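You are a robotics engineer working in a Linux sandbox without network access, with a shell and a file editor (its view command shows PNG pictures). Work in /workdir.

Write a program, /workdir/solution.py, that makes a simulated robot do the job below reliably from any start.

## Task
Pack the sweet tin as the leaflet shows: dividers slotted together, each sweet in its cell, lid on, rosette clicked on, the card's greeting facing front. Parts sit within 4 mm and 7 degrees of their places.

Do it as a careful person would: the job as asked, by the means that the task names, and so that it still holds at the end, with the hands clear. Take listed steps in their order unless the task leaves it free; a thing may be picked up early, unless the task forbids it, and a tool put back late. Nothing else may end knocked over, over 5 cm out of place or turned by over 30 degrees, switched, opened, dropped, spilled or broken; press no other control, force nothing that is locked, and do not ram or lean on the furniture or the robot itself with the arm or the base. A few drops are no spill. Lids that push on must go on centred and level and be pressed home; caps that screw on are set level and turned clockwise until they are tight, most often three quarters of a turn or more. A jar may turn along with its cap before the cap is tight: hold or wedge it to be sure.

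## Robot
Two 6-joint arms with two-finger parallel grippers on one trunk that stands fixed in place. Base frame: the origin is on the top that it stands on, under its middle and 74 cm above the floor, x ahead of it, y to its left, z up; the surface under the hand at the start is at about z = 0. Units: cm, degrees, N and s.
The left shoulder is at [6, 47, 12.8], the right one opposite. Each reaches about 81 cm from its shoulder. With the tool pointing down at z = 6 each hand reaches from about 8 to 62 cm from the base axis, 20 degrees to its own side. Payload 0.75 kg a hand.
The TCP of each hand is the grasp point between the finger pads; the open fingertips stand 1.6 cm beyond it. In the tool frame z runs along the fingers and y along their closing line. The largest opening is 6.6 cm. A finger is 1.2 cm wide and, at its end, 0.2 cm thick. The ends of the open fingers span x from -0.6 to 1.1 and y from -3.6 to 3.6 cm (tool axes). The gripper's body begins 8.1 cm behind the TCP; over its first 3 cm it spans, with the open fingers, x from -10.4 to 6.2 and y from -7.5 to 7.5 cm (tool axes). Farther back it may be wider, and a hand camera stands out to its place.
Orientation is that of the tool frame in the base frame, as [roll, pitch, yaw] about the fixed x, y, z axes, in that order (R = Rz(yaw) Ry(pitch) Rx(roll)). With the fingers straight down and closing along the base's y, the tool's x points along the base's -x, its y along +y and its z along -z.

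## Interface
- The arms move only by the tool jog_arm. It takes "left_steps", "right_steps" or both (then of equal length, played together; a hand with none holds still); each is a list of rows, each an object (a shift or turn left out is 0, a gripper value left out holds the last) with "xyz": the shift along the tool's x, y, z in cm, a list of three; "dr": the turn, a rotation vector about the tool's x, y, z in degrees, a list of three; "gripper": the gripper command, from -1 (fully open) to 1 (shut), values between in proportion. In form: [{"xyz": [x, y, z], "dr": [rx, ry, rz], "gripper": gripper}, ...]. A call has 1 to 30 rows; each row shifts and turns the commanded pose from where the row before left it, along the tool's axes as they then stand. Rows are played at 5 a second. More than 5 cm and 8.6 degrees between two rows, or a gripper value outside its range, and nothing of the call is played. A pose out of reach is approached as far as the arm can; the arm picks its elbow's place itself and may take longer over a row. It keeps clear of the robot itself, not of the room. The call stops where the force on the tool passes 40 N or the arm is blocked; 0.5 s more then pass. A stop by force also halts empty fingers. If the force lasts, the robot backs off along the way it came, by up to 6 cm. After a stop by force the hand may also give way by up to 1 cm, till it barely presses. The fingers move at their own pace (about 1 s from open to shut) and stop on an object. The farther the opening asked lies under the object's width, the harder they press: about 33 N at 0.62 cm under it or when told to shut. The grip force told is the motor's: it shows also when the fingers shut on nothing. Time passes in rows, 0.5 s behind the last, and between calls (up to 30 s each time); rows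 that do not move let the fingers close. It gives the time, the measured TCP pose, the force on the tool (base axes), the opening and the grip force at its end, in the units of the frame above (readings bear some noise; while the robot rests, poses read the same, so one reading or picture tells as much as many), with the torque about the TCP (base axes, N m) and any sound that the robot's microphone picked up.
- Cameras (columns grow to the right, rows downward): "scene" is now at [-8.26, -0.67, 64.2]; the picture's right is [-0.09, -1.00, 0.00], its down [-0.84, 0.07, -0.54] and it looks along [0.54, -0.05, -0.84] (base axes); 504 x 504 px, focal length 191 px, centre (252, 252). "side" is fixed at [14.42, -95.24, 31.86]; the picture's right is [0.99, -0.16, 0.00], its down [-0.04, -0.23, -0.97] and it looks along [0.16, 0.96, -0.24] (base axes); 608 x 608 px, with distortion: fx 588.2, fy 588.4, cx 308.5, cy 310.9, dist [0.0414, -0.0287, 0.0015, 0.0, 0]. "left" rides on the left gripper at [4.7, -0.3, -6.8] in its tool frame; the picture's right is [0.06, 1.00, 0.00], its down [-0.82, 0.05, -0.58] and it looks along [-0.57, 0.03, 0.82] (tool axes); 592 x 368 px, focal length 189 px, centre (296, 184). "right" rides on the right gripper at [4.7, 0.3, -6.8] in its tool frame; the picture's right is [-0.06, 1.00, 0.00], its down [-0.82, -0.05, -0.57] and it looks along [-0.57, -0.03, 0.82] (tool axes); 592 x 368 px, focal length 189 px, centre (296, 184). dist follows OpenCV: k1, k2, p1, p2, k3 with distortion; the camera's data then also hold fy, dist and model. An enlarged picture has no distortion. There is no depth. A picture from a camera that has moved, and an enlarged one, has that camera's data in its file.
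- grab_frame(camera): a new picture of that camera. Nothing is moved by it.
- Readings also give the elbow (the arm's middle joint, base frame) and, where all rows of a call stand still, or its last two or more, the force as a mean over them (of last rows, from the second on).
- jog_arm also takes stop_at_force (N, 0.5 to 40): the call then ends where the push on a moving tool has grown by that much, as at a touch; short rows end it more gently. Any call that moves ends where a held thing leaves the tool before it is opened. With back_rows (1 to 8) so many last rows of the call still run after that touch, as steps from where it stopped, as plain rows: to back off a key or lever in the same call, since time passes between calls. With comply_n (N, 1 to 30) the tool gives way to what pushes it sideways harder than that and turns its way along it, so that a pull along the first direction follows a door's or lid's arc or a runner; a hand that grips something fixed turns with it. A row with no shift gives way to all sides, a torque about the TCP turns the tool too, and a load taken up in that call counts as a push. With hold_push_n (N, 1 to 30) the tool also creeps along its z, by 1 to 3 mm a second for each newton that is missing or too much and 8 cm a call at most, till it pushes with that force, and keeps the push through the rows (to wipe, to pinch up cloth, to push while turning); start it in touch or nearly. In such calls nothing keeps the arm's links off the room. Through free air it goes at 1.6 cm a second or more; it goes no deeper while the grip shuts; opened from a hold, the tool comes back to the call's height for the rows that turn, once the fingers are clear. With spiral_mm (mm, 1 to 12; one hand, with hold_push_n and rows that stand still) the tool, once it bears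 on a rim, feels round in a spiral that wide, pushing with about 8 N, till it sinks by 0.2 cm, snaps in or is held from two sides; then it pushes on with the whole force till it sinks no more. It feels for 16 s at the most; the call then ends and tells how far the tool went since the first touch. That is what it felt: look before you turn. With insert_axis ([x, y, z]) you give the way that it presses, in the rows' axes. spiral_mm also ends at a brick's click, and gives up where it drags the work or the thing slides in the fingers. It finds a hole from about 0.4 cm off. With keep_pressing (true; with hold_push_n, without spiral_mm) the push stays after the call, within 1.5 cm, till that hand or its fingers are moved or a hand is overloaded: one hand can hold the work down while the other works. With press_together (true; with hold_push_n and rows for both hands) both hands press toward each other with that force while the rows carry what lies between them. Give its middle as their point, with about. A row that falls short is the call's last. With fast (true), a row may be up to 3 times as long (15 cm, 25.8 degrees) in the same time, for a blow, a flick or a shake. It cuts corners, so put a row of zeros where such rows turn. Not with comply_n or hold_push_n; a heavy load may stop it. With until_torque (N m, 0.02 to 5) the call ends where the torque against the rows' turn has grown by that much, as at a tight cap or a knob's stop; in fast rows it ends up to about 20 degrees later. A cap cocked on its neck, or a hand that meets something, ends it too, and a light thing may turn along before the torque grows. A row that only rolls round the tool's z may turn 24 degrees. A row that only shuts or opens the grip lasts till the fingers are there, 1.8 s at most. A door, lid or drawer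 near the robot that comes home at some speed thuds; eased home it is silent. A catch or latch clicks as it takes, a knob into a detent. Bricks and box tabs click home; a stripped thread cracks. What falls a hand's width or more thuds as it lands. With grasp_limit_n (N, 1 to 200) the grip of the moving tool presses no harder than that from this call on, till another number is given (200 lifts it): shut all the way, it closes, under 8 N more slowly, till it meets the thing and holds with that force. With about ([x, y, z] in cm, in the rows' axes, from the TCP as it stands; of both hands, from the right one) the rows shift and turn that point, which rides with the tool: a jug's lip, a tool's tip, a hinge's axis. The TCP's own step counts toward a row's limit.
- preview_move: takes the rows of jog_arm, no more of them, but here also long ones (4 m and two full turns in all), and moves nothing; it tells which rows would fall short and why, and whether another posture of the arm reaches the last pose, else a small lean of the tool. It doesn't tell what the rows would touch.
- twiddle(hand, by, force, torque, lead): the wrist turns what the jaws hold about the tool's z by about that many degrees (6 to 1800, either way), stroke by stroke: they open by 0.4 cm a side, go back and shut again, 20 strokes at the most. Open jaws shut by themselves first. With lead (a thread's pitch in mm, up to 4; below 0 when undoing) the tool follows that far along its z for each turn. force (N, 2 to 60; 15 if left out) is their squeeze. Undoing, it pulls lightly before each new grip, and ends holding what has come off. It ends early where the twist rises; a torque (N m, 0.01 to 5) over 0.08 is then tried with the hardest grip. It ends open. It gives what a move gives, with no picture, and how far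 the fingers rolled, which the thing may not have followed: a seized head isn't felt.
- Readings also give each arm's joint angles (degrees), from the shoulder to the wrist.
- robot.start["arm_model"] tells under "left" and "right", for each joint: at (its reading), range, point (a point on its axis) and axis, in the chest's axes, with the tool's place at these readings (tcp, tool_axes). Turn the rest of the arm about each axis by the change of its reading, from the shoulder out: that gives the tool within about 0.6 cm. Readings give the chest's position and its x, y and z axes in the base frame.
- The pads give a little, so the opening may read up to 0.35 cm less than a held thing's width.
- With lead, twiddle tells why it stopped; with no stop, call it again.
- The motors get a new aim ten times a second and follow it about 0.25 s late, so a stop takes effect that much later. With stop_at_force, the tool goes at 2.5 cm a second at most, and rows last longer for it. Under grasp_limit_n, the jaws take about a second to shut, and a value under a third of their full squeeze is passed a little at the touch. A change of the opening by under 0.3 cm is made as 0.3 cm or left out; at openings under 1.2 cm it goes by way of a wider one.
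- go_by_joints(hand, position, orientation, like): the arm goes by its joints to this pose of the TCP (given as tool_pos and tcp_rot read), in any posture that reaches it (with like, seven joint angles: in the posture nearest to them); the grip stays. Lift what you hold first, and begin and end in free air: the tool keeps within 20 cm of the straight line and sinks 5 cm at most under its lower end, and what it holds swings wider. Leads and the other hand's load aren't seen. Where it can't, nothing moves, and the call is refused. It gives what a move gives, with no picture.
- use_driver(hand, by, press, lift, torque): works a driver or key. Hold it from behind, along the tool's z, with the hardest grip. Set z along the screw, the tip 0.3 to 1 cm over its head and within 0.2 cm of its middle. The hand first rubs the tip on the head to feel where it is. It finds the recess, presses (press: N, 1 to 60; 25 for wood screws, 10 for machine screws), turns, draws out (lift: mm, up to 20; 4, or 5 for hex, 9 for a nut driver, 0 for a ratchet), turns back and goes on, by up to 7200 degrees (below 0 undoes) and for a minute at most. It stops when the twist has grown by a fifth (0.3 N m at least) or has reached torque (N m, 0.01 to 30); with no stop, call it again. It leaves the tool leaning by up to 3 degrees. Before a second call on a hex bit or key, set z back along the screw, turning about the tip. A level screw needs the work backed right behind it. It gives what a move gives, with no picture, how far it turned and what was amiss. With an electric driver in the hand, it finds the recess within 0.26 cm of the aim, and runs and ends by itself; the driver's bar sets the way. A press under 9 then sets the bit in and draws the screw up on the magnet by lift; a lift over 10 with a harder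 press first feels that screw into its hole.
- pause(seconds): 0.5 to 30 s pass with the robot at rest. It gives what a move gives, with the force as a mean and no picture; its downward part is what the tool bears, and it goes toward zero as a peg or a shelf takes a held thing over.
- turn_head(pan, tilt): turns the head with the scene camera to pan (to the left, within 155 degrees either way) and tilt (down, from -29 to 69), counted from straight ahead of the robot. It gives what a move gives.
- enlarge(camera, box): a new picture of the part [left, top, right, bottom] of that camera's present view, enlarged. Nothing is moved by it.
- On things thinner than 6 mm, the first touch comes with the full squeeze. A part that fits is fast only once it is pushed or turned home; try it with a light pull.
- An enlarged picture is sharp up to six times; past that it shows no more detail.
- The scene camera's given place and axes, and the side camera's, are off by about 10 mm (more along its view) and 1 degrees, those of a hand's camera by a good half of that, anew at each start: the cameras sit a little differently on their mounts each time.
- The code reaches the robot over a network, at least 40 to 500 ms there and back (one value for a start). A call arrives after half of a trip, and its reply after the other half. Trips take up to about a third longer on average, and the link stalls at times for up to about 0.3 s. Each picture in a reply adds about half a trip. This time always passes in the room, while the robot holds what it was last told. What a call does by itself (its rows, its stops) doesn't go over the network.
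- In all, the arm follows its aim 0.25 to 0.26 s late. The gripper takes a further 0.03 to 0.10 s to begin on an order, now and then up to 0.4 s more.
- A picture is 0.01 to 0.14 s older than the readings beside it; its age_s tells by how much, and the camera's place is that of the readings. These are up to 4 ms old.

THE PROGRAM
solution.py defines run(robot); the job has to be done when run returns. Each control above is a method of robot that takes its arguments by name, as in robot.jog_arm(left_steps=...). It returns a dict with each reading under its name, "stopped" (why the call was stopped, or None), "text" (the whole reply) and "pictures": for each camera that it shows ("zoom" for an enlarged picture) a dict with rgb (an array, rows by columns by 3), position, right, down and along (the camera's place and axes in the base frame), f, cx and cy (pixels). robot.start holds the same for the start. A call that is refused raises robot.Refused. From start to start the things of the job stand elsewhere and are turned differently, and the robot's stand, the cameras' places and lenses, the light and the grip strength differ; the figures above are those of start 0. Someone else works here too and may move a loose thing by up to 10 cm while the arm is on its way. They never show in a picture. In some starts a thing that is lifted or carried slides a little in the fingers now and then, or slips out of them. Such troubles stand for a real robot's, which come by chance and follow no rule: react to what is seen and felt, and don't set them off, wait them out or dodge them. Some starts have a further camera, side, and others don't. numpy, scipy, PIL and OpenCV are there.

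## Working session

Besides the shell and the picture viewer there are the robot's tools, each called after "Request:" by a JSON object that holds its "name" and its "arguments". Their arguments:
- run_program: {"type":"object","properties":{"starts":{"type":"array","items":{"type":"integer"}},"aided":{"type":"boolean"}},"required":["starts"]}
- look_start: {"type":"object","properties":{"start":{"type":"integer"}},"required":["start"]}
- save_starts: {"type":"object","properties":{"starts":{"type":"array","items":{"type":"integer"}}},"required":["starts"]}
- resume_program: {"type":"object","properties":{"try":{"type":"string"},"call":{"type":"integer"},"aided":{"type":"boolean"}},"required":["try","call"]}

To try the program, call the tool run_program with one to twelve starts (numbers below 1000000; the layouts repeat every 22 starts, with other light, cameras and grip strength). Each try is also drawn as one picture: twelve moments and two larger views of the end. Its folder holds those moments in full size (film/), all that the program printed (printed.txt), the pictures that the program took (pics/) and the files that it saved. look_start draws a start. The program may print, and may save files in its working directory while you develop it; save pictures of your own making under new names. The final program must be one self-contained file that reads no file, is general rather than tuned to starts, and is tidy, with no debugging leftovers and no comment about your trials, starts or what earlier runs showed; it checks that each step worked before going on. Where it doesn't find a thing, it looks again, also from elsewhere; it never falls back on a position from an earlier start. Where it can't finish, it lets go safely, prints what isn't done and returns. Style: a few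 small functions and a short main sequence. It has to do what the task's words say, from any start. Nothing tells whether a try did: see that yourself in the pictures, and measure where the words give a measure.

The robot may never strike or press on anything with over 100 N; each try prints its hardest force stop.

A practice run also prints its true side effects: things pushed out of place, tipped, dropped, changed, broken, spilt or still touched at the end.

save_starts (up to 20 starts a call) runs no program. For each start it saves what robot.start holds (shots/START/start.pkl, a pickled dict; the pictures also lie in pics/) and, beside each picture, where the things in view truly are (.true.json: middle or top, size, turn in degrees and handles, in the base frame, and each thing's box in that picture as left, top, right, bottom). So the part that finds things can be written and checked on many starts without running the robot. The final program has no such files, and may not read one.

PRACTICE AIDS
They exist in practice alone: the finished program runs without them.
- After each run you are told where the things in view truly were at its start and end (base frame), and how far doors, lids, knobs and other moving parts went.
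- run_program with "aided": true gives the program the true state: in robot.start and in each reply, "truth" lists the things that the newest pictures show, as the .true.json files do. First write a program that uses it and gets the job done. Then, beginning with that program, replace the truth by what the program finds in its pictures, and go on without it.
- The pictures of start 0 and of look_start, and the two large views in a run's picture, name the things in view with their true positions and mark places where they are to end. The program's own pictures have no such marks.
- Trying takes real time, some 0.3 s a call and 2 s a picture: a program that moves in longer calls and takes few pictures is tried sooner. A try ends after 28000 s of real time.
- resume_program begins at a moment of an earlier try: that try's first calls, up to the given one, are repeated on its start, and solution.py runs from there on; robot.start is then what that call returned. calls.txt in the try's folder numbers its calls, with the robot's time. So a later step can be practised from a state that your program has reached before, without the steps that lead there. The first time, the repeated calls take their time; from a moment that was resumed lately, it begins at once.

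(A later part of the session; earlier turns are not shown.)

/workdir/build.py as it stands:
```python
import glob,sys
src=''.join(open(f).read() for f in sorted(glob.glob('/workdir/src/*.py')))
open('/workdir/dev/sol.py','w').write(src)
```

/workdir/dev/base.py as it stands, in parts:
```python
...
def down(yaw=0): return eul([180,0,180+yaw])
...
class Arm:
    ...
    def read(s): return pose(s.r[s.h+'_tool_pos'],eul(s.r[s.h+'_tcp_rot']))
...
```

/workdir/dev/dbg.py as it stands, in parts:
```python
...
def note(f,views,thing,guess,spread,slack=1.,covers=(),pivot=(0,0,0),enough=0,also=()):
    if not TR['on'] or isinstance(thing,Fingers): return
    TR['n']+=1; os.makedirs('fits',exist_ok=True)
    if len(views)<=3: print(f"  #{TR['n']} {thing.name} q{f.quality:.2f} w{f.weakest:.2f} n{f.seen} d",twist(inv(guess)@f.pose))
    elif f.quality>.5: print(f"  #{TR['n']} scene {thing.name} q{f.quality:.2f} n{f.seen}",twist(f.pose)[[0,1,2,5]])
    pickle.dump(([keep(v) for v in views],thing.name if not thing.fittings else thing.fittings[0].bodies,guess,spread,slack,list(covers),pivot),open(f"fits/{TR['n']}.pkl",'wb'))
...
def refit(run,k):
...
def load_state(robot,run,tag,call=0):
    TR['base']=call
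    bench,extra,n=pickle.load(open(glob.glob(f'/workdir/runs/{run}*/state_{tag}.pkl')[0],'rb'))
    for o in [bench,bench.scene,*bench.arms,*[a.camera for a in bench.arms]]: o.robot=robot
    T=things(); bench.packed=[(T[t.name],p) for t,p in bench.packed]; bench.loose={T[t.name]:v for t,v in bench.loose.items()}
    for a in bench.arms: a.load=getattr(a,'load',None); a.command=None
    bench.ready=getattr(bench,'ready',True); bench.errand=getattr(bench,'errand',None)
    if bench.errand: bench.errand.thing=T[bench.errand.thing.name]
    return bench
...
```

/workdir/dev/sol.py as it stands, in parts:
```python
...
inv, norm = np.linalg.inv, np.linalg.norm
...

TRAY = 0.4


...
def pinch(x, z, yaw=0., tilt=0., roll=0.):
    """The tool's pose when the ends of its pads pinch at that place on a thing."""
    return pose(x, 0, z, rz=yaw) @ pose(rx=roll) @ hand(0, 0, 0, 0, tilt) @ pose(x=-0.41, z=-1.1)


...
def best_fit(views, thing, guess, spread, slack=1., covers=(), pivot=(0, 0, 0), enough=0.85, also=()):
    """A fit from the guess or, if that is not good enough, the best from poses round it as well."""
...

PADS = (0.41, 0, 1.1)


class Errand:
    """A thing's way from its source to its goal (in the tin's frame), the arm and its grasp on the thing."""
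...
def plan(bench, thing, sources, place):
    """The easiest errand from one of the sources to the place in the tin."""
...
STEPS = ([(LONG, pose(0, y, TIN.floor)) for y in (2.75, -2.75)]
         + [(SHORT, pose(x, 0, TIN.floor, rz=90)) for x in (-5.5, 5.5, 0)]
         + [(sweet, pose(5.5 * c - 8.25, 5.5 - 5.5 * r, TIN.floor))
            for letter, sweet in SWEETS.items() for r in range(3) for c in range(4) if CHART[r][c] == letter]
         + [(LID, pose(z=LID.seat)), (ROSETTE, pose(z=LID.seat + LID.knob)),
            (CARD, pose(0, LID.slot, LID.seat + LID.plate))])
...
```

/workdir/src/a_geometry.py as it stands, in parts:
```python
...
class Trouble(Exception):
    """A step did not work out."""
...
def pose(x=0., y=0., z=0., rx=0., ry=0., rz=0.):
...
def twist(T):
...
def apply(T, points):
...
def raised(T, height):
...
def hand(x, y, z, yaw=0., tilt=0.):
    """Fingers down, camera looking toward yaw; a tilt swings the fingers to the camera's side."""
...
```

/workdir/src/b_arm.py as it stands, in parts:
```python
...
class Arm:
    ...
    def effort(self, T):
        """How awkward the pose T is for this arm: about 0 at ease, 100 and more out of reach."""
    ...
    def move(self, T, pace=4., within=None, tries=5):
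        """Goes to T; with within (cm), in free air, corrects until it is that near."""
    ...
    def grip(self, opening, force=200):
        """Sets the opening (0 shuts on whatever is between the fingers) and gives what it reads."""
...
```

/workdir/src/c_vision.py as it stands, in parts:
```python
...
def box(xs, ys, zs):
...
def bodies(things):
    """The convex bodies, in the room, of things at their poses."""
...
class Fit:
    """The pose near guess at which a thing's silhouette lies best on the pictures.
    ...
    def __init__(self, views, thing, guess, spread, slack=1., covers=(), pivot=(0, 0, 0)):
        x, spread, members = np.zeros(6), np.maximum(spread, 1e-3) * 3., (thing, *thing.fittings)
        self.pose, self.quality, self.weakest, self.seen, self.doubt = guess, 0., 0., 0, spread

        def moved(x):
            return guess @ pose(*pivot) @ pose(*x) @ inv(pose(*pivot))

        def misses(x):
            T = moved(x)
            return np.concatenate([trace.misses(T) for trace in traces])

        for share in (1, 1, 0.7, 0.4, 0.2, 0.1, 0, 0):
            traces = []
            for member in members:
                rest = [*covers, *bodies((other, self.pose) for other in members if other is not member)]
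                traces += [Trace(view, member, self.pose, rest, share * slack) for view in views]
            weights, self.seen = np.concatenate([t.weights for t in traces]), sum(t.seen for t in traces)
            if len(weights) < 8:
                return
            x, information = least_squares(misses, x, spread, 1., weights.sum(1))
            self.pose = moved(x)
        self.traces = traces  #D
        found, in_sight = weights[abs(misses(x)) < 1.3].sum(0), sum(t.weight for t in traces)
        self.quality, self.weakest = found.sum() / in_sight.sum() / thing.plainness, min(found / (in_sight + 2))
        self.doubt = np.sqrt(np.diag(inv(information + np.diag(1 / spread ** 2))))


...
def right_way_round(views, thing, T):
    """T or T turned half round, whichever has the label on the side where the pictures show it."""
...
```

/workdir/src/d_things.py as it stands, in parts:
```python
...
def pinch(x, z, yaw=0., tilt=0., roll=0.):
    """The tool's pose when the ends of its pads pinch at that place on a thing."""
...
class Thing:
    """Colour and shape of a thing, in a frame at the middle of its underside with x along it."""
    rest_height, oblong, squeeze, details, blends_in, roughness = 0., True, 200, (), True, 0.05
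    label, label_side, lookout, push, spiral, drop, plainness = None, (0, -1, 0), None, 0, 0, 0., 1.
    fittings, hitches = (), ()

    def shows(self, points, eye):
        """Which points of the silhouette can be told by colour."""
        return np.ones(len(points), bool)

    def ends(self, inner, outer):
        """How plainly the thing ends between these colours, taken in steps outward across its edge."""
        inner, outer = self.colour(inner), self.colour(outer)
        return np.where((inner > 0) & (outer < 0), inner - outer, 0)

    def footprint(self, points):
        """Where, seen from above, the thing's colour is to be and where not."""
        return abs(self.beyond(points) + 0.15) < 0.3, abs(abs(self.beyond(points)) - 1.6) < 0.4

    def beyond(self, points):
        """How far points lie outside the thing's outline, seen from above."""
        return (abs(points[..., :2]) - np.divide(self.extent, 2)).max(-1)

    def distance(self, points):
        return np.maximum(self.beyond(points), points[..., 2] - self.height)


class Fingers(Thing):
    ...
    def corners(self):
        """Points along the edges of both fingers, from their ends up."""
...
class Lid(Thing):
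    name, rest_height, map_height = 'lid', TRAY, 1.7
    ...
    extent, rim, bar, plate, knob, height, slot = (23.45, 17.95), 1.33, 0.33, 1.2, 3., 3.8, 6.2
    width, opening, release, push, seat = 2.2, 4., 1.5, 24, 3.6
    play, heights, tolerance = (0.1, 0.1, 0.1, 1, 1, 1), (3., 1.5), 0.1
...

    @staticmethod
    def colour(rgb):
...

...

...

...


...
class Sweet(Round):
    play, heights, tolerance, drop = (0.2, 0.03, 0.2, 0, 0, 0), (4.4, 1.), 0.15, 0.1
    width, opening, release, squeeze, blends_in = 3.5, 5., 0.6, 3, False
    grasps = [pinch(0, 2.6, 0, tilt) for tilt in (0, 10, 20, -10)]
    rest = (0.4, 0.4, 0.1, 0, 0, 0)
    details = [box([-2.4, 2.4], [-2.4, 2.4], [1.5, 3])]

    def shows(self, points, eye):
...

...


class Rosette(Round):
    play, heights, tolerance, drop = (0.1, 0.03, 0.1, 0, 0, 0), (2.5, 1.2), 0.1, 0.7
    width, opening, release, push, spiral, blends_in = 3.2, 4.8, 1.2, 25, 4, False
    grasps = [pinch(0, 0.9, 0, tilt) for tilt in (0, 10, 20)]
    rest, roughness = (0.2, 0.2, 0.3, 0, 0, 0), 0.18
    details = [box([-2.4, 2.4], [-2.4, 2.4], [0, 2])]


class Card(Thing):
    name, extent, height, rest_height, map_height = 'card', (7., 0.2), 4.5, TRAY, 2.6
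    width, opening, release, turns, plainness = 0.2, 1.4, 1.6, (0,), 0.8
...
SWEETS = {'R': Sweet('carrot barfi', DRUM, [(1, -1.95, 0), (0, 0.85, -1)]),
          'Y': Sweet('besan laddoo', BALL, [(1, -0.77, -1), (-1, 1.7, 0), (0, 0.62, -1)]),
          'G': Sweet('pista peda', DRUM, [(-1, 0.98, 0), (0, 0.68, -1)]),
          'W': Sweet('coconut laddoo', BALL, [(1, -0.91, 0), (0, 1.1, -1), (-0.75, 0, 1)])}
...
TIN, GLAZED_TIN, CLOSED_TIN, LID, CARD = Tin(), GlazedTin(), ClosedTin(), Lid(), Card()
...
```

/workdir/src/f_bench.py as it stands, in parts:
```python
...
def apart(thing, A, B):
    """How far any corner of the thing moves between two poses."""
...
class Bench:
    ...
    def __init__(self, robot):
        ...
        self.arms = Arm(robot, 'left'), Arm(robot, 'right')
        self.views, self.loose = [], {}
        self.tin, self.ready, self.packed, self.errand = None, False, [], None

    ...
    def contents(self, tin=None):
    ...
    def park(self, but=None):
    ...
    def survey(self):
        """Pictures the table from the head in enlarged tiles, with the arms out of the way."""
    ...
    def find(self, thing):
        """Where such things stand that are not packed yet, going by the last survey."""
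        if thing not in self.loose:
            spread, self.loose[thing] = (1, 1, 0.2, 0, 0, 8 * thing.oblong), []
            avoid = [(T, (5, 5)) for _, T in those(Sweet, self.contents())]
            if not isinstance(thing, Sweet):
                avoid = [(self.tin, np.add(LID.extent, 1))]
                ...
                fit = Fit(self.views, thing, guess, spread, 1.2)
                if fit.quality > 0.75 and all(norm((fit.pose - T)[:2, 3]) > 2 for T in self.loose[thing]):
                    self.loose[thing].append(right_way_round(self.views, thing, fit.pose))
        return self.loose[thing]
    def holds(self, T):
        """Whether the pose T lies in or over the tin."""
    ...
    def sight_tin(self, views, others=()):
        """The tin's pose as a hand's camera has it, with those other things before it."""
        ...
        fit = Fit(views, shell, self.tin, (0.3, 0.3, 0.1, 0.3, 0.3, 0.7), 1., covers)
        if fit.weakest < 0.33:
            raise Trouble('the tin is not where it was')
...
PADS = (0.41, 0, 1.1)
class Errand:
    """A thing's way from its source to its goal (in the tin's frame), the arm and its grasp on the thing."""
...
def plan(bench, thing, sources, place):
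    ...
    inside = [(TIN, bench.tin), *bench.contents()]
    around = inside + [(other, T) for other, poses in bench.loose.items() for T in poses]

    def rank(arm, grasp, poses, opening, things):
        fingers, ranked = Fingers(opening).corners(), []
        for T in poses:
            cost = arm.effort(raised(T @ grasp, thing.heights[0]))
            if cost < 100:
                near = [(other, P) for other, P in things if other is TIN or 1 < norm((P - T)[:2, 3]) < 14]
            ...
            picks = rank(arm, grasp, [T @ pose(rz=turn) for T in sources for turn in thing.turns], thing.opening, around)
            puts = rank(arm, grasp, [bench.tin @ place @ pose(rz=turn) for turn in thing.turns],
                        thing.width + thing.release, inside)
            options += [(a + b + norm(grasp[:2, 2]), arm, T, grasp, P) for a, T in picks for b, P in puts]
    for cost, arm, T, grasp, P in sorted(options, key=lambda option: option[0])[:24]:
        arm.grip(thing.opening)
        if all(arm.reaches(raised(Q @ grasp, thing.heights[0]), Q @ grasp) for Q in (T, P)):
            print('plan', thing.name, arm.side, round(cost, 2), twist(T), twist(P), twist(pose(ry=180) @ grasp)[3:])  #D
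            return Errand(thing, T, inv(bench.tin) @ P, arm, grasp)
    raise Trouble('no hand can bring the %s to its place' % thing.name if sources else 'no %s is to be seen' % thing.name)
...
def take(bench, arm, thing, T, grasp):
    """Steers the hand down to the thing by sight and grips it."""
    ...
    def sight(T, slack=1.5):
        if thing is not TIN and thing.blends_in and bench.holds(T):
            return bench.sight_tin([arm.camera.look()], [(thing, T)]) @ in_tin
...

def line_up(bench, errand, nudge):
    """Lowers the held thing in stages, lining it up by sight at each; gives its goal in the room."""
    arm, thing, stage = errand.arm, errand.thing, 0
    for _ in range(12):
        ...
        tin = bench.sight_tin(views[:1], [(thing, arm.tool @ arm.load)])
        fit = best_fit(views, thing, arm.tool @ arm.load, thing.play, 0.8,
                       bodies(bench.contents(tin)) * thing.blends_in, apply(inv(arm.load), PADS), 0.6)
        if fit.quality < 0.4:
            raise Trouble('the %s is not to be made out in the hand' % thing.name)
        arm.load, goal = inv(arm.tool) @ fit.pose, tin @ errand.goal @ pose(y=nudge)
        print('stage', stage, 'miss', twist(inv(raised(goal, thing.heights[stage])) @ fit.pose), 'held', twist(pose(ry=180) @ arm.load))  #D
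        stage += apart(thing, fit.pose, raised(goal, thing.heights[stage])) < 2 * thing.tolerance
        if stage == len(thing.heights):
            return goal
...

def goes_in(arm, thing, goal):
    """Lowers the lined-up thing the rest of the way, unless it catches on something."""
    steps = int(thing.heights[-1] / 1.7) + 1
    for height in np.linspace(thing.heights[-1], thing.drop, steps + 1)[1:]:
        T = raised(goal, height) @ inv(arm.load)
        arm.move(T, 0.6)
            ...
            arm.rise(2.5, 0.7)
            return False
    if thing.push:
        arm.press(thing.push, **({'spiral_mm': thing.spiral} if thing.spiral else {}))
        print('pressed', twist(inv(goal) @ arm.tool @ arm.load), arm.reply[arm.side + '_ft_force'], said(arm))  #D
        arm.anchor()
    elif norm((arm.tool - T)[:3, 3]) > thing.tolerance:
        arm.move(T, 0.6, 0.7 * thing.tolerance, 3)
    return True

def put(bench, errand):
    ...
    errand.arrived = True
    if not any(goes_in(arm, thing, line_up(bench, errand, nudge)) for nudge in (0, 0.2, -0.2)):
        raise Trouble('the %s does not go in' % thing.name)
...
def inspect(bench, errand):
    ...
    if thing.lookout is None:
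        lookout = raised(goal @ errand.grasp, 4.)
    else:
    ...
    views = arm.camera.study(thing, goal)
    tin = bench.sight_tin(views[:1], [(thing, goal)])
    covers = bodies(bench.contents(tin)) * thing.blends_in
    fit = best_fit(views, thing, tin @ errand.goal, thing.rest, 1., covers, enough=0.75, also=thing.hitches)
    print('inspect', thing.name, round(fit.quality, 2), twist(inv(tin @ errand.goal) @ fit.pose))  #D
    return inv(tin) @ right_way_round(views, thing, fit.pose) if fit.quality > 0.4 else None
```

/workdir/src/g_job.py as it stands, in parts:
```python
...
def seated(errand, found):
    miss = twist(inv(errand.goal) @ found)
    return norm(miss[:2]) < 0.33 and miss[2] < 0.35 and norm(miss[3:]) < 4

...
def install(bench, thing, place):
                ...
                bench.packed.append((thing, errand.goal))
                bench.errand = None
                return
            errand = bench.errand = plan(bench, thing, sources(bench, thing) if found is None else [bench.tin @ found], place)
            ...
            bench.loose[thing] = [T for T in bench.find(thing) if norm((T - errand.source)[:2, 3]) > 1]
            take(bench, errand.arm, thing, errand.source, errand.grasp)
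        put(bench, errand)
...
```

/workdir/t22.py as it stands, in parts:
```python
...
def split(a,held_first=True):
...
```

View /workdir/v/a.png

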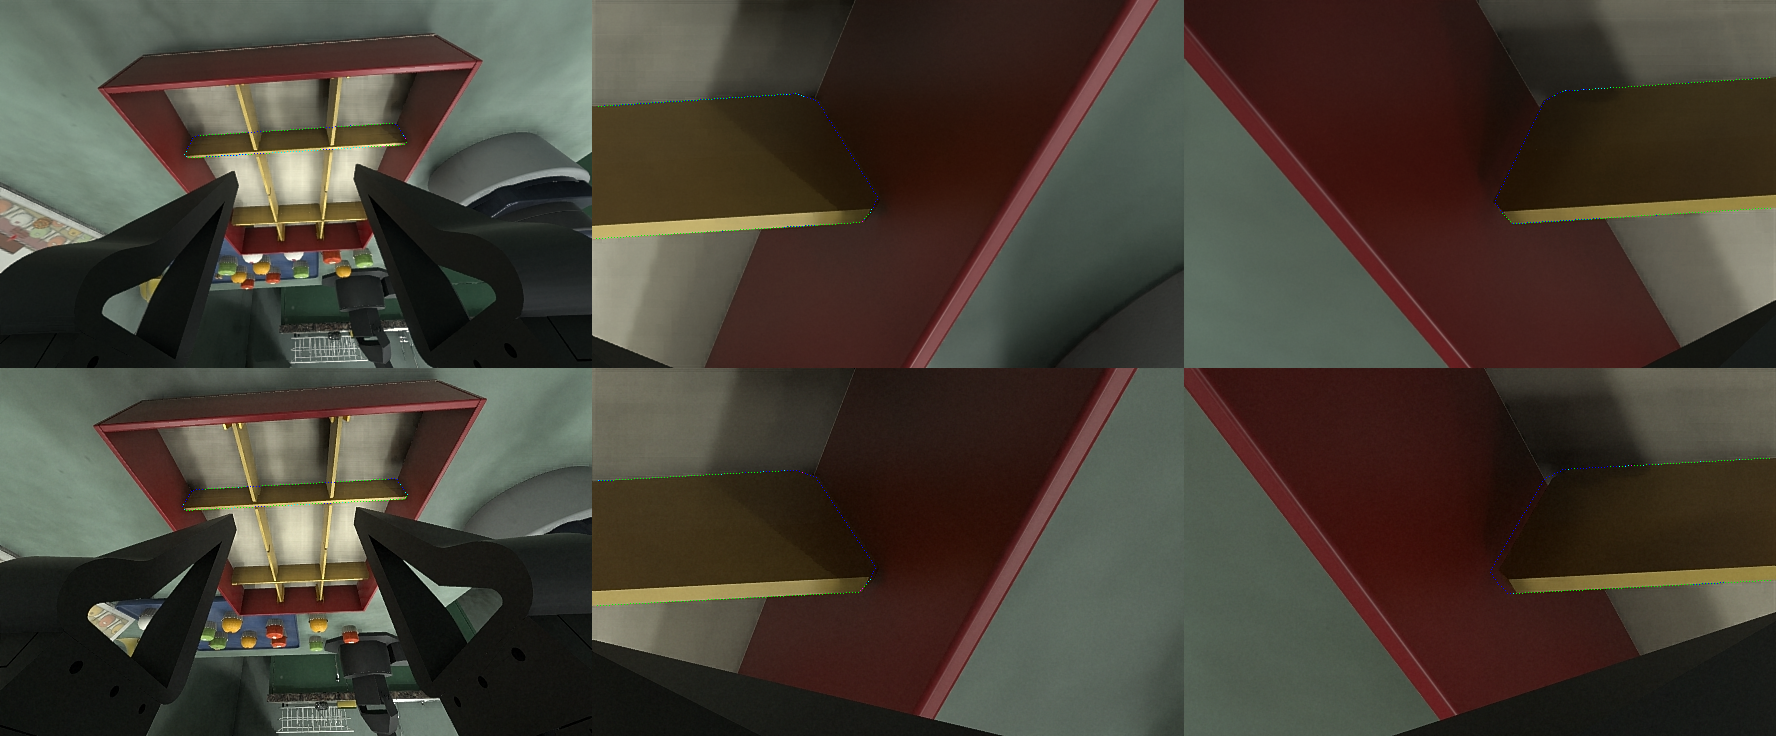

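```bash
cd /workdir; python - <<'E'
def sub(f,a,b):
    s=open(f).read(); assert s.count(a)==1,(f,a,s.count(a)); open(f,'w').write(s.replace(a,b))
V,D,B,J='src/c_vision.py','src/d_things.py','src/f_bench.py','src/g_job.py'
sub(V,"""    and weakest that share for the worse of the x and y directions.\"\"\"""","""    and shares are the same for the edges that tell its x and for those that tell its y.\"\"\"""")
sub(V,"self.pose, self.quality, self.weakest, self.seen, self.doubt = guess, 0., 0., 0, spread","self.pose, self.quality, self.shares, self.seen, self.doubt = guess, 0., np.zeros(2), 0, spread")
sub(V,"self.quality, self.weakest = found.sum() / in_sight.sum() / thing.plainness, min(found / (in_sight + 2))","self.quality, self.shares = found.sum() / in_sight.sum() / thing.plainness, found / (in_sight + 2)")
sub(B,"if fit.weakest < 0.33:","if min(fit.shares) < 0.33:")
sub(B,"""        if thing not in self.loose:
            spread,""","""        if thing not in self.loose:
            if not self.views:
                self.survey()
            spread,""")
sub(B,"""                if fit.quality > 0.75 and all(norm((fit.pose - T)[:2, 3]) > 2 for T in self.loose[thing]):
                    self.loose[thing].append(right_way_round(self.views, thing, fit.pose))""",
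"""                if thing.label is not None:
                    fit = Fit(self.views, thing, right_way_round(self.views, thing, fit.pose), spread, 0.4)
                if fit.quality > 0.7 and all(norm((fit.pose - T)[:2, 3]) > 2 for T in self.loose[thing]):
                    self.loose[thing].append(fit.pose)""")
sub(B,"self.views, self.loose = [], {}\n        self.tin","self.views, self.loose, self.tried = [], {}, []\n        self.tin")
sub(B,"""    around = inside + [(other, T) for other, poses in bench.loose.items() for T in poses]

    def rank(arm, grasp, poses, opening, things):
        fingers, ranked = Fingers(opening).corners(), []
        for T in poses:
            cost = arm.effort(raised(T @ grasp, thing.heights[0]))
""","""    around = inside + [(sweet, T) for sweet in SWEETS.values() if isinstance(thing, Sweet) for T in bench.find(sweet)]

    def rank(arm, grasp, poses, opening, things):
        fingers, ranked = Fingers(opening).corners(), []
        for T in poses:
            cost = arm.effort(raised(T @ grasp, thing.heights[0]))
            cost += 0.3 * sum(norm(twist(inv(tool) @ T @ grasp) / [2, 2, 1, 8, 8, 25]) < 1 for tool in bench.tried)
""")
sub(B,"""            puts = rank(arm, grasp, [bench.tin @ place @ pose(rz=turn) for turn in thing.turns],
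                        thing.width + thing.release, inside)
            options += [(a + b + norm(grasp[:2, 2]), arm, T, grasp, P) for a, T in picks for b, P in puts]
    for cost, arm, T, grasp, P in sorted(options, key=lambda option: option[0])[:24]:
        arm.grip(thing.opening)
""","""            puts = rank(arm, grasp, [bench.tin @ place @ pose(z=thing.drop(grasp), rz=turn) for turn in thing.turns],
                        thing.width + thing.release, inside)
            options += [(a + b + norm(grasp[:2, 2]) + 0.3 * grasp[2, 3], arm, T, grasp, P) for a, T in picks for b, P in puts]
    for cost, arm, T, grasp, P in sorted(options, key=lambda option: option[0])[:24]:
        bench.park(but=arm)
        arm.grip(thing.opening)
""")
sub(B,"""            return Errand(thing, T, inv(bench.tin) @ P, arm, grasp)""","""            bench.tried.append(T @ grasp)
            return Errand(thing, T, inv(bench.tin) @ raised(P, -thing.drop(grasp)), arm, grasp)""")
sub(B,"if thing is not TIN and thing.blends_in and bench.holds(T):","if thing.lookout is not None and bench.holds(T):")
sub(B,"""        fit = best_fit(views, thing, arm.tool @ arm.load, thing.play, 0.8,
                       bodies(bench.contents(tin)) * thing.blends_in, apply(inv(arm.load), PADS), 0.6)
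        if fit.quality < 0.4:
            raise Trouble('the %s is not to be made out in the hand' % thing.name)
        arm.load, goal = inv(arm.tool) @ fit.pose, tin @ errand.goal @ pose(y=nudge)
        print('stage', stage, 'miss', twist(inv(raised(goal, thing.heights[stage])) @ fit.pose), 'held', twist(pose(ry=180) @ arm.load))  #D
        stage += apart(thing, fit.pose, raised(goal, thing.heights[stage])) < 2 * thing.tolerance
""","""        if stage == 0 or not isinstance(thing, Divider):
            arm.load = sight_load(arm, thing, views, bodies(bench.contents(tin)) * thing.blends_in)
        goal = tin @ errand.goal @ pose(y=nudge)
        print('stage', stage, 'miss', twist(inv(raised(goal, thing.heights[stage])) @ arm.tool @ arm.load), 'held', twist(pose(ry=180) @ arm.load))  #D
        stage += apart(thing, arm.tool @ arm.load, raised(goal, thing.heights[stage])) < 2 * thing.tolerance
""")
sub(B,"""def line_up(bench, errand, nudge):
    \"\"\"Lowers the held thing in stages, lining it up by sight at each; gives its goal in the room.\"\"\"
""","""def sight_load(arm, thing, views, covers):
    \"\"\"How the thing sits in the hand.\"\"\"
    fit = best_fit(views, thing, arm.tool @ arm.load, thing.play, 0.8, covers, apply(inv(arm.load), PADS), 0.6)
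    if fit.quality < 0.4:
        raise Trouble('the %s is not to be made out in the hand' % thing.name)
    return inv(arm.tool) @ fit.pose


def line_up(bench, errand, nudge):
    \"\"\"Lowers the held thing in stages, lining it up by sight at each; gives its goal in the room.

    A divider is measured only above the rim, as the walls shade its ends farther down.\"\"\"
""")
sub(B,"""def goes_in(arm, thing, goal):
    \"\"\"Lowers the lined-up thing the rest of the way, unless it catches on something.\"\"\"
    steps = int(thing.heights[-1] / 1.7) + 1
    for height in np.linspace(thing.heights[-1], thing.drop, steps + 1)[1:]:
""","""def goes_in(errand, goal):
    \"\"\"Lowers the lined-up thing the rest of the way, unless it catches on something.\"\"\"
    arm, thing = errand.arm, errand.thing
    top, bottom = thing.heights[-1], thing.drop(errand.grasp)
    for height in np.linspace(top, bottom, int((top - bottom) / 1.7) + 2)[1:]:
""")
sub(B,"""            return False
    if thing.push:""","""            return False
        if not thing.push and norm((arm.tool - T)[:3, 3]) > thing.tolerance:
            arm.move(T, 0.6, 0.7 * thing.tolerance, 3)
    if thing.push:""")
sub(B,"""    elif norm((arm.tool - T)[:3, 3]) > thing.tolerance:
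        arm.move(T, 0.6, 0.7 * thing.tolerance, 3)
    return True""","""    return True""")
sub(B,"goes_in(arm, thing, line_up(bench, errand, nudge))","goes_in(errand, line_up(bench, errand, nudge))")
sub(B,"lookout = raised(goal @ errand.grasp, 4.)","lookout = raised(goal @ errand.grasp, 4. + thing.drop(errand.grasp))")
sub(B,"    tin = bench.sight_tin(views[:1], [(thing, goal)])\n","    tin = bench.tin if thing is LID else bench.sight_tin(views[:1], [(thing, goal)])\n")
sub(B,"if fit.quality > 0.4 else None","if max(fit.shares) > 0.5 else None")
sub(B,"print('inspect', thing.name, round(fit.quality, 2),","print('inspect', thing.name, round(fit.quality, 2), fit.shares,")
sub(D,"label, label_side, lookout, push, spiral, drop, plainness = None, (0, -1, 0), None, 0, 0, 0., 1.","label, label_side, lookout, push, spiral, leeway, plainness = None, (0, -1, 0), None, 0, 0, 0.33, 1.")
sub(D,"""    def shows(self, points, eye):
        \"\"\"Which points""","""    def drop(self, grasp):
        \"\"\"How far over its place the thing is when it is let go of or pressed.\"\"\"
        return 0.

    def shows(self, points, eye):
        \"\"\"Which points""")
sub(D,"width, opening, release, push, seat = 2.2, 4., 1.5, 24, 3.6","width, opening, release, push, seat, leeway = 2.2, 4., 1.5, 26, 3.6, 1.")
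sub(D,"""    play, heights, tolerance, drop = (0.2, 0.03, 0.2, 0, 0, 0), (4.4, 1.), 0.15, 0.1
    width, opening, release, squeeze, blends_in = 3.5, 5., 0.6, 3, False
    grasps = [pinch(0, 2.6, 0, tilt) for tilt in (0, 10, 20, -10)]
    rest = (0.4, 0.4, 0.1, 0, 0, 0)
    details = [box([-2.4, 2.4], [-2.4, 2.4], [1.5, 3])]
""","""    play, heights, tolerance = (0.2, 0.03, 0.2, 0, 0, 0), (4.4, 2.2), 0.15
    width, opening, release, squeeze, blends_in = 3.6, 5., 0.5, 3, False
    grasps = [pinch(0, z, 0, tilt) for z in (1.1, 3.05) for tilt in (0, 10, 20, -10)]
    rest = (0.4, 0.4, 0.03, 0, 0, 0)
    details = [box([-2.4, 2.4], [-2.4, 2.4], [1.5, 3])]

    def drop(self, grasp):
        return max(0.1, 3.7 - grasp[2, 3] + 0.1 - 1.1 * 0)
""".replace("max(0.1, 3.7 - grasp[2, 3] + 0.1 - 1.1 * 0)","max(0.1, 3.8 - grasp[2, 3])"))
sub(D,"""    play, heights, tolerance, drop = (0.1, 0.03, 0.1, 0, 0, 0), (2.5, 1.2), 0.1, 0.7
    width, opening, release, push, spiral, blends_in = 3.2, 4.8, 1.2, 25, 4, False""","""    play, heights, tolerance = (0.1, 0.03, 0.1, 0, 0, 0), (2.5, 1.2), 0.1
    width, opening, release, push, spiral, blends_in = 3.2, 4.8, 1.2, 26, 4, False""")
sub(D,"""    details = [box([-2.4, 2.4], [-2.4, 2.4], [0, 2])]
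""","""    details = [box([-2.4, 2.4], [-2.4, 2.4], [0, 2])]

    def drop(self, grasp):
        return 0.7
""")
sub(J,"return norm(miss[:2]) < 0.33 and","return norm(miss[:2]) < errand.thing.leeway and")
sub(J,"""                bench.errand = None
                return""","""                bench.errand, bench.tried = None, []
                return""")
sub(J,"""            take(bench, errand.arm, thing, errand.source, errand.grasp)""","""            bench.views = []
            take(bench, errand.arm, thing, errand.source, errand.grasp)""")
sub('dev/dbg.py',"w{f.weakest:.2f}","w{min(f.shares):.2f}")
sub('dev/dbg.py',"bench.ready=getattr(bench,'ready',True);","bench.ready=getattr(bench,'ready',True); bench.tried=[];")
E
python build.py; python - <<'E'
import sys; sys.path.insert(0,'/workdir/dev')
from dbg import *
for g in Sweet.grasps: print(twist(g)[:3], SWEETS['R'].drop(g), apply(g,[0.41,0,1.6]))
for run,k in (('035_start22',213),('035_start40',111),('035_start22',137),('035_start22',400)):
    a=refit(run,k); f=Fit(*a); print(f.quality,f.shares)
E
```

```text
[0.41 0.   2.2 ] 1.5999999999999996 [0.  0.  0.6]
[0.59 0.   2.11] 1.6879072245300124 [-0.09  0.    0.61]
[0.76 0.   1.99] 1.8065663758990245 [-0.17  0.    0.63]
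[0.21 0.   2.25] 1.5455157188431294 [0.09 0.   0.61]
[0.41 0.   4.15] 0.1 [0.   0.   2.55]
[0.59 0.   4.06] 0.1 [-0.09  0.    2.56]
[0.76 0.   3.94] 0.1 [-0.17  0.    2.58]
[0.21 0.   4.2 ] 0.1 [0.09 0.   2.56]
0.5417607208474943 [0.26 0.72]
0.48051982510562397 [0.19 0.58]
0.8402119151209263 [0.68 0.91]
0.7610659677360399 [0.8  0.68]
```

```bash
cd /workdir; python - <<'E'
def sub(f,a,b):
    s=open(f).read(); assert s.count(a)==1,(f,a,s.count(a)); open(f,'w').write(s.replace(a,b))
V,D,B,J='src/c_vision.py','src/d_things.py','src/f_bench.py','src/g_job.py'
sub(D,"max(0.1, 3.8 - grasp[2, 3])","max(0.1, 2.7 - apply(grasp, PADS)[2])")
sub(B,"PADS = (0.41, 0, 1.1)\n\n\n","")
sub(D,"TRAY = 0.4\n","TRAY, PADS = 0.4, np.array([0.41, 0, 1.1])\n")
sub(D,"pose(x=-0.41, z=-1.1)","pose(*-PADS)")
sub(B,"""            options += [(a + b + norm(grasp[:2, 2]) + 0.3 * grasp[2, 3], arm, T, grasp, P) for a, T in picks for b, P in puts]""",
"""            slant_and_height = norm(grasp[:2, 2]) + 0.6 * apply(grasp, PADS)[2]
            options += [(a + b + slant_and_height, arm, T, grasp, P) for a, T in picks for b, P in puts]""")
sub(B,"max(fit.shares) > 0.5","max(fit.shares) > 0.4")
E
cat > sub.py <<'E'
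def sub(f,a,b):
    s=open(f).read(); assert s.count(a)==1,(f,a,s.count(a)); open(f,'w').write(s.replace(a,b))
G,A,V,D,C,B,J=['/workdir/src/%s.py'%n for n in 'a_geometry b_arm c_vision d_things e_cameras f_bench g_job'.split()]
E
python build.py; python -m pyflakes dev/sol.py 2>/dev/null | head; python - <<'E'
import sys; sys.path.insert(0,'/workdir/dev')
from dbg import *
import time
class R:
    def preview_move(s,**k): return {'text':''}
b=None
import os
r=R(); b=load_state(r,'035_start25','s5')
b.park=lambda but=None:None
for a in b.arms: a.grip=lambda *x:None; a.reaches=lambda *x:True
b.views=refit('035_start25',116)[0]
for th,pl in STEPS[5:17]:
    t=time.time(); e=plan(b,th,b.find(th),pl); b.tried=[]; b.packed.append((th,e.goal)); b.loose[th]=[T for T in b.find(th) if norm((T-e.source)[:2,3])>1]; print('   ',apply(e.grasp,PADS)[2].round(2),round(time.time()-t,1))
E
```

```text
plan carrot barfi left 1.17 [ 32.98  40.15   0.41   0.     0.   -15.  ] [ 13.44   7.57   2.2    0.     0.   -44.54] [ 0. 20.  0.]
    1.1 3.2
plan carrot barfi left 1.3 [ 40.19  42.15   0.19  -0.     0.   -15.  ] [  29.94    7.7     2.2    -0.     -0.   -134.54] [ 0. 20.  0.]
    1.1 0.2
plan carrot barfi left 0.96 [ 11.95  33.46   0.33  -0.    -0.   -60.  ] [ 18.99   2.11   2.2    0.     0.   -44.54] [ 0. -0.  0.]
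    1.1 0.2
plan besan laddoo left 0.96 [ 40.1   35.06   0.34  -0.    -0.   -15.  ] [ 13.49   2.07   2.2    0.     0.   -29.54] [ 0. -0.  0.]
    1.1 0.3
plan besan laddoo left 0.74 [ 32.05  26.62   0.46  -0.    -0.   -45.  ] [ 24.49   2.15   2.2    0.     0.   -44.54] [ 0. -0.  0.]
    1.1 0.3
plan besan laddoo left 1.13 [ 18.26  36.23   0.29   0.     0.   -45.  ] [ 19.03  -3.39   2.2    0.     0.   -59.54] [  0. -10.   0.]
    1.1 0.2
plan pista peda left 0.85 [ 40.03  28.01   0.32   0.     0.   -30.  ] [ 18.94   7.61   2.2    0.     0.   -59.54] [ 0. -0.  0.]
    1.1 0.3
plan pista peda left 0.99 [ 16.07  26.32   0.19   0.     0.   -60.  ] [29.99  2.2   2.2   0.    0.    0.46] [ 0. -0.  0.]
    1.1 0.2
plan pista peda left 1.13 [ 18.17  42.81   0.21  -0.    -0.   -15.  ] [ 24.53  -3.34   2.2    0.     0.   -59.54] [  0. -10.   0.]
    1.1 0.2
plan coconut laddoo left 0.83 [ 33.26  21.13   0.15   0.     0.   -45.  ] [ 24.44   7.65   2.2    0.     0.   -59.54] [ 0. -0.  0.]
    1.1 0.3
plan coconut laddoo left 1.44 [ 26.32  21.19   0.1   -0.     0.   -45.  ] [13.53 -3.43  2.2   0.    0.   45.46] [ 0. 20.  0.]
    1.1 0.3
plan coconut laddoo left 1.57 [ 42.05  18.6    0.31  -0.     0.   -60.  ] [ 30.03  -3.3    2.2    0.     0.   135.46] [ 0. 20.  0.]
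    1.1 0.2
```

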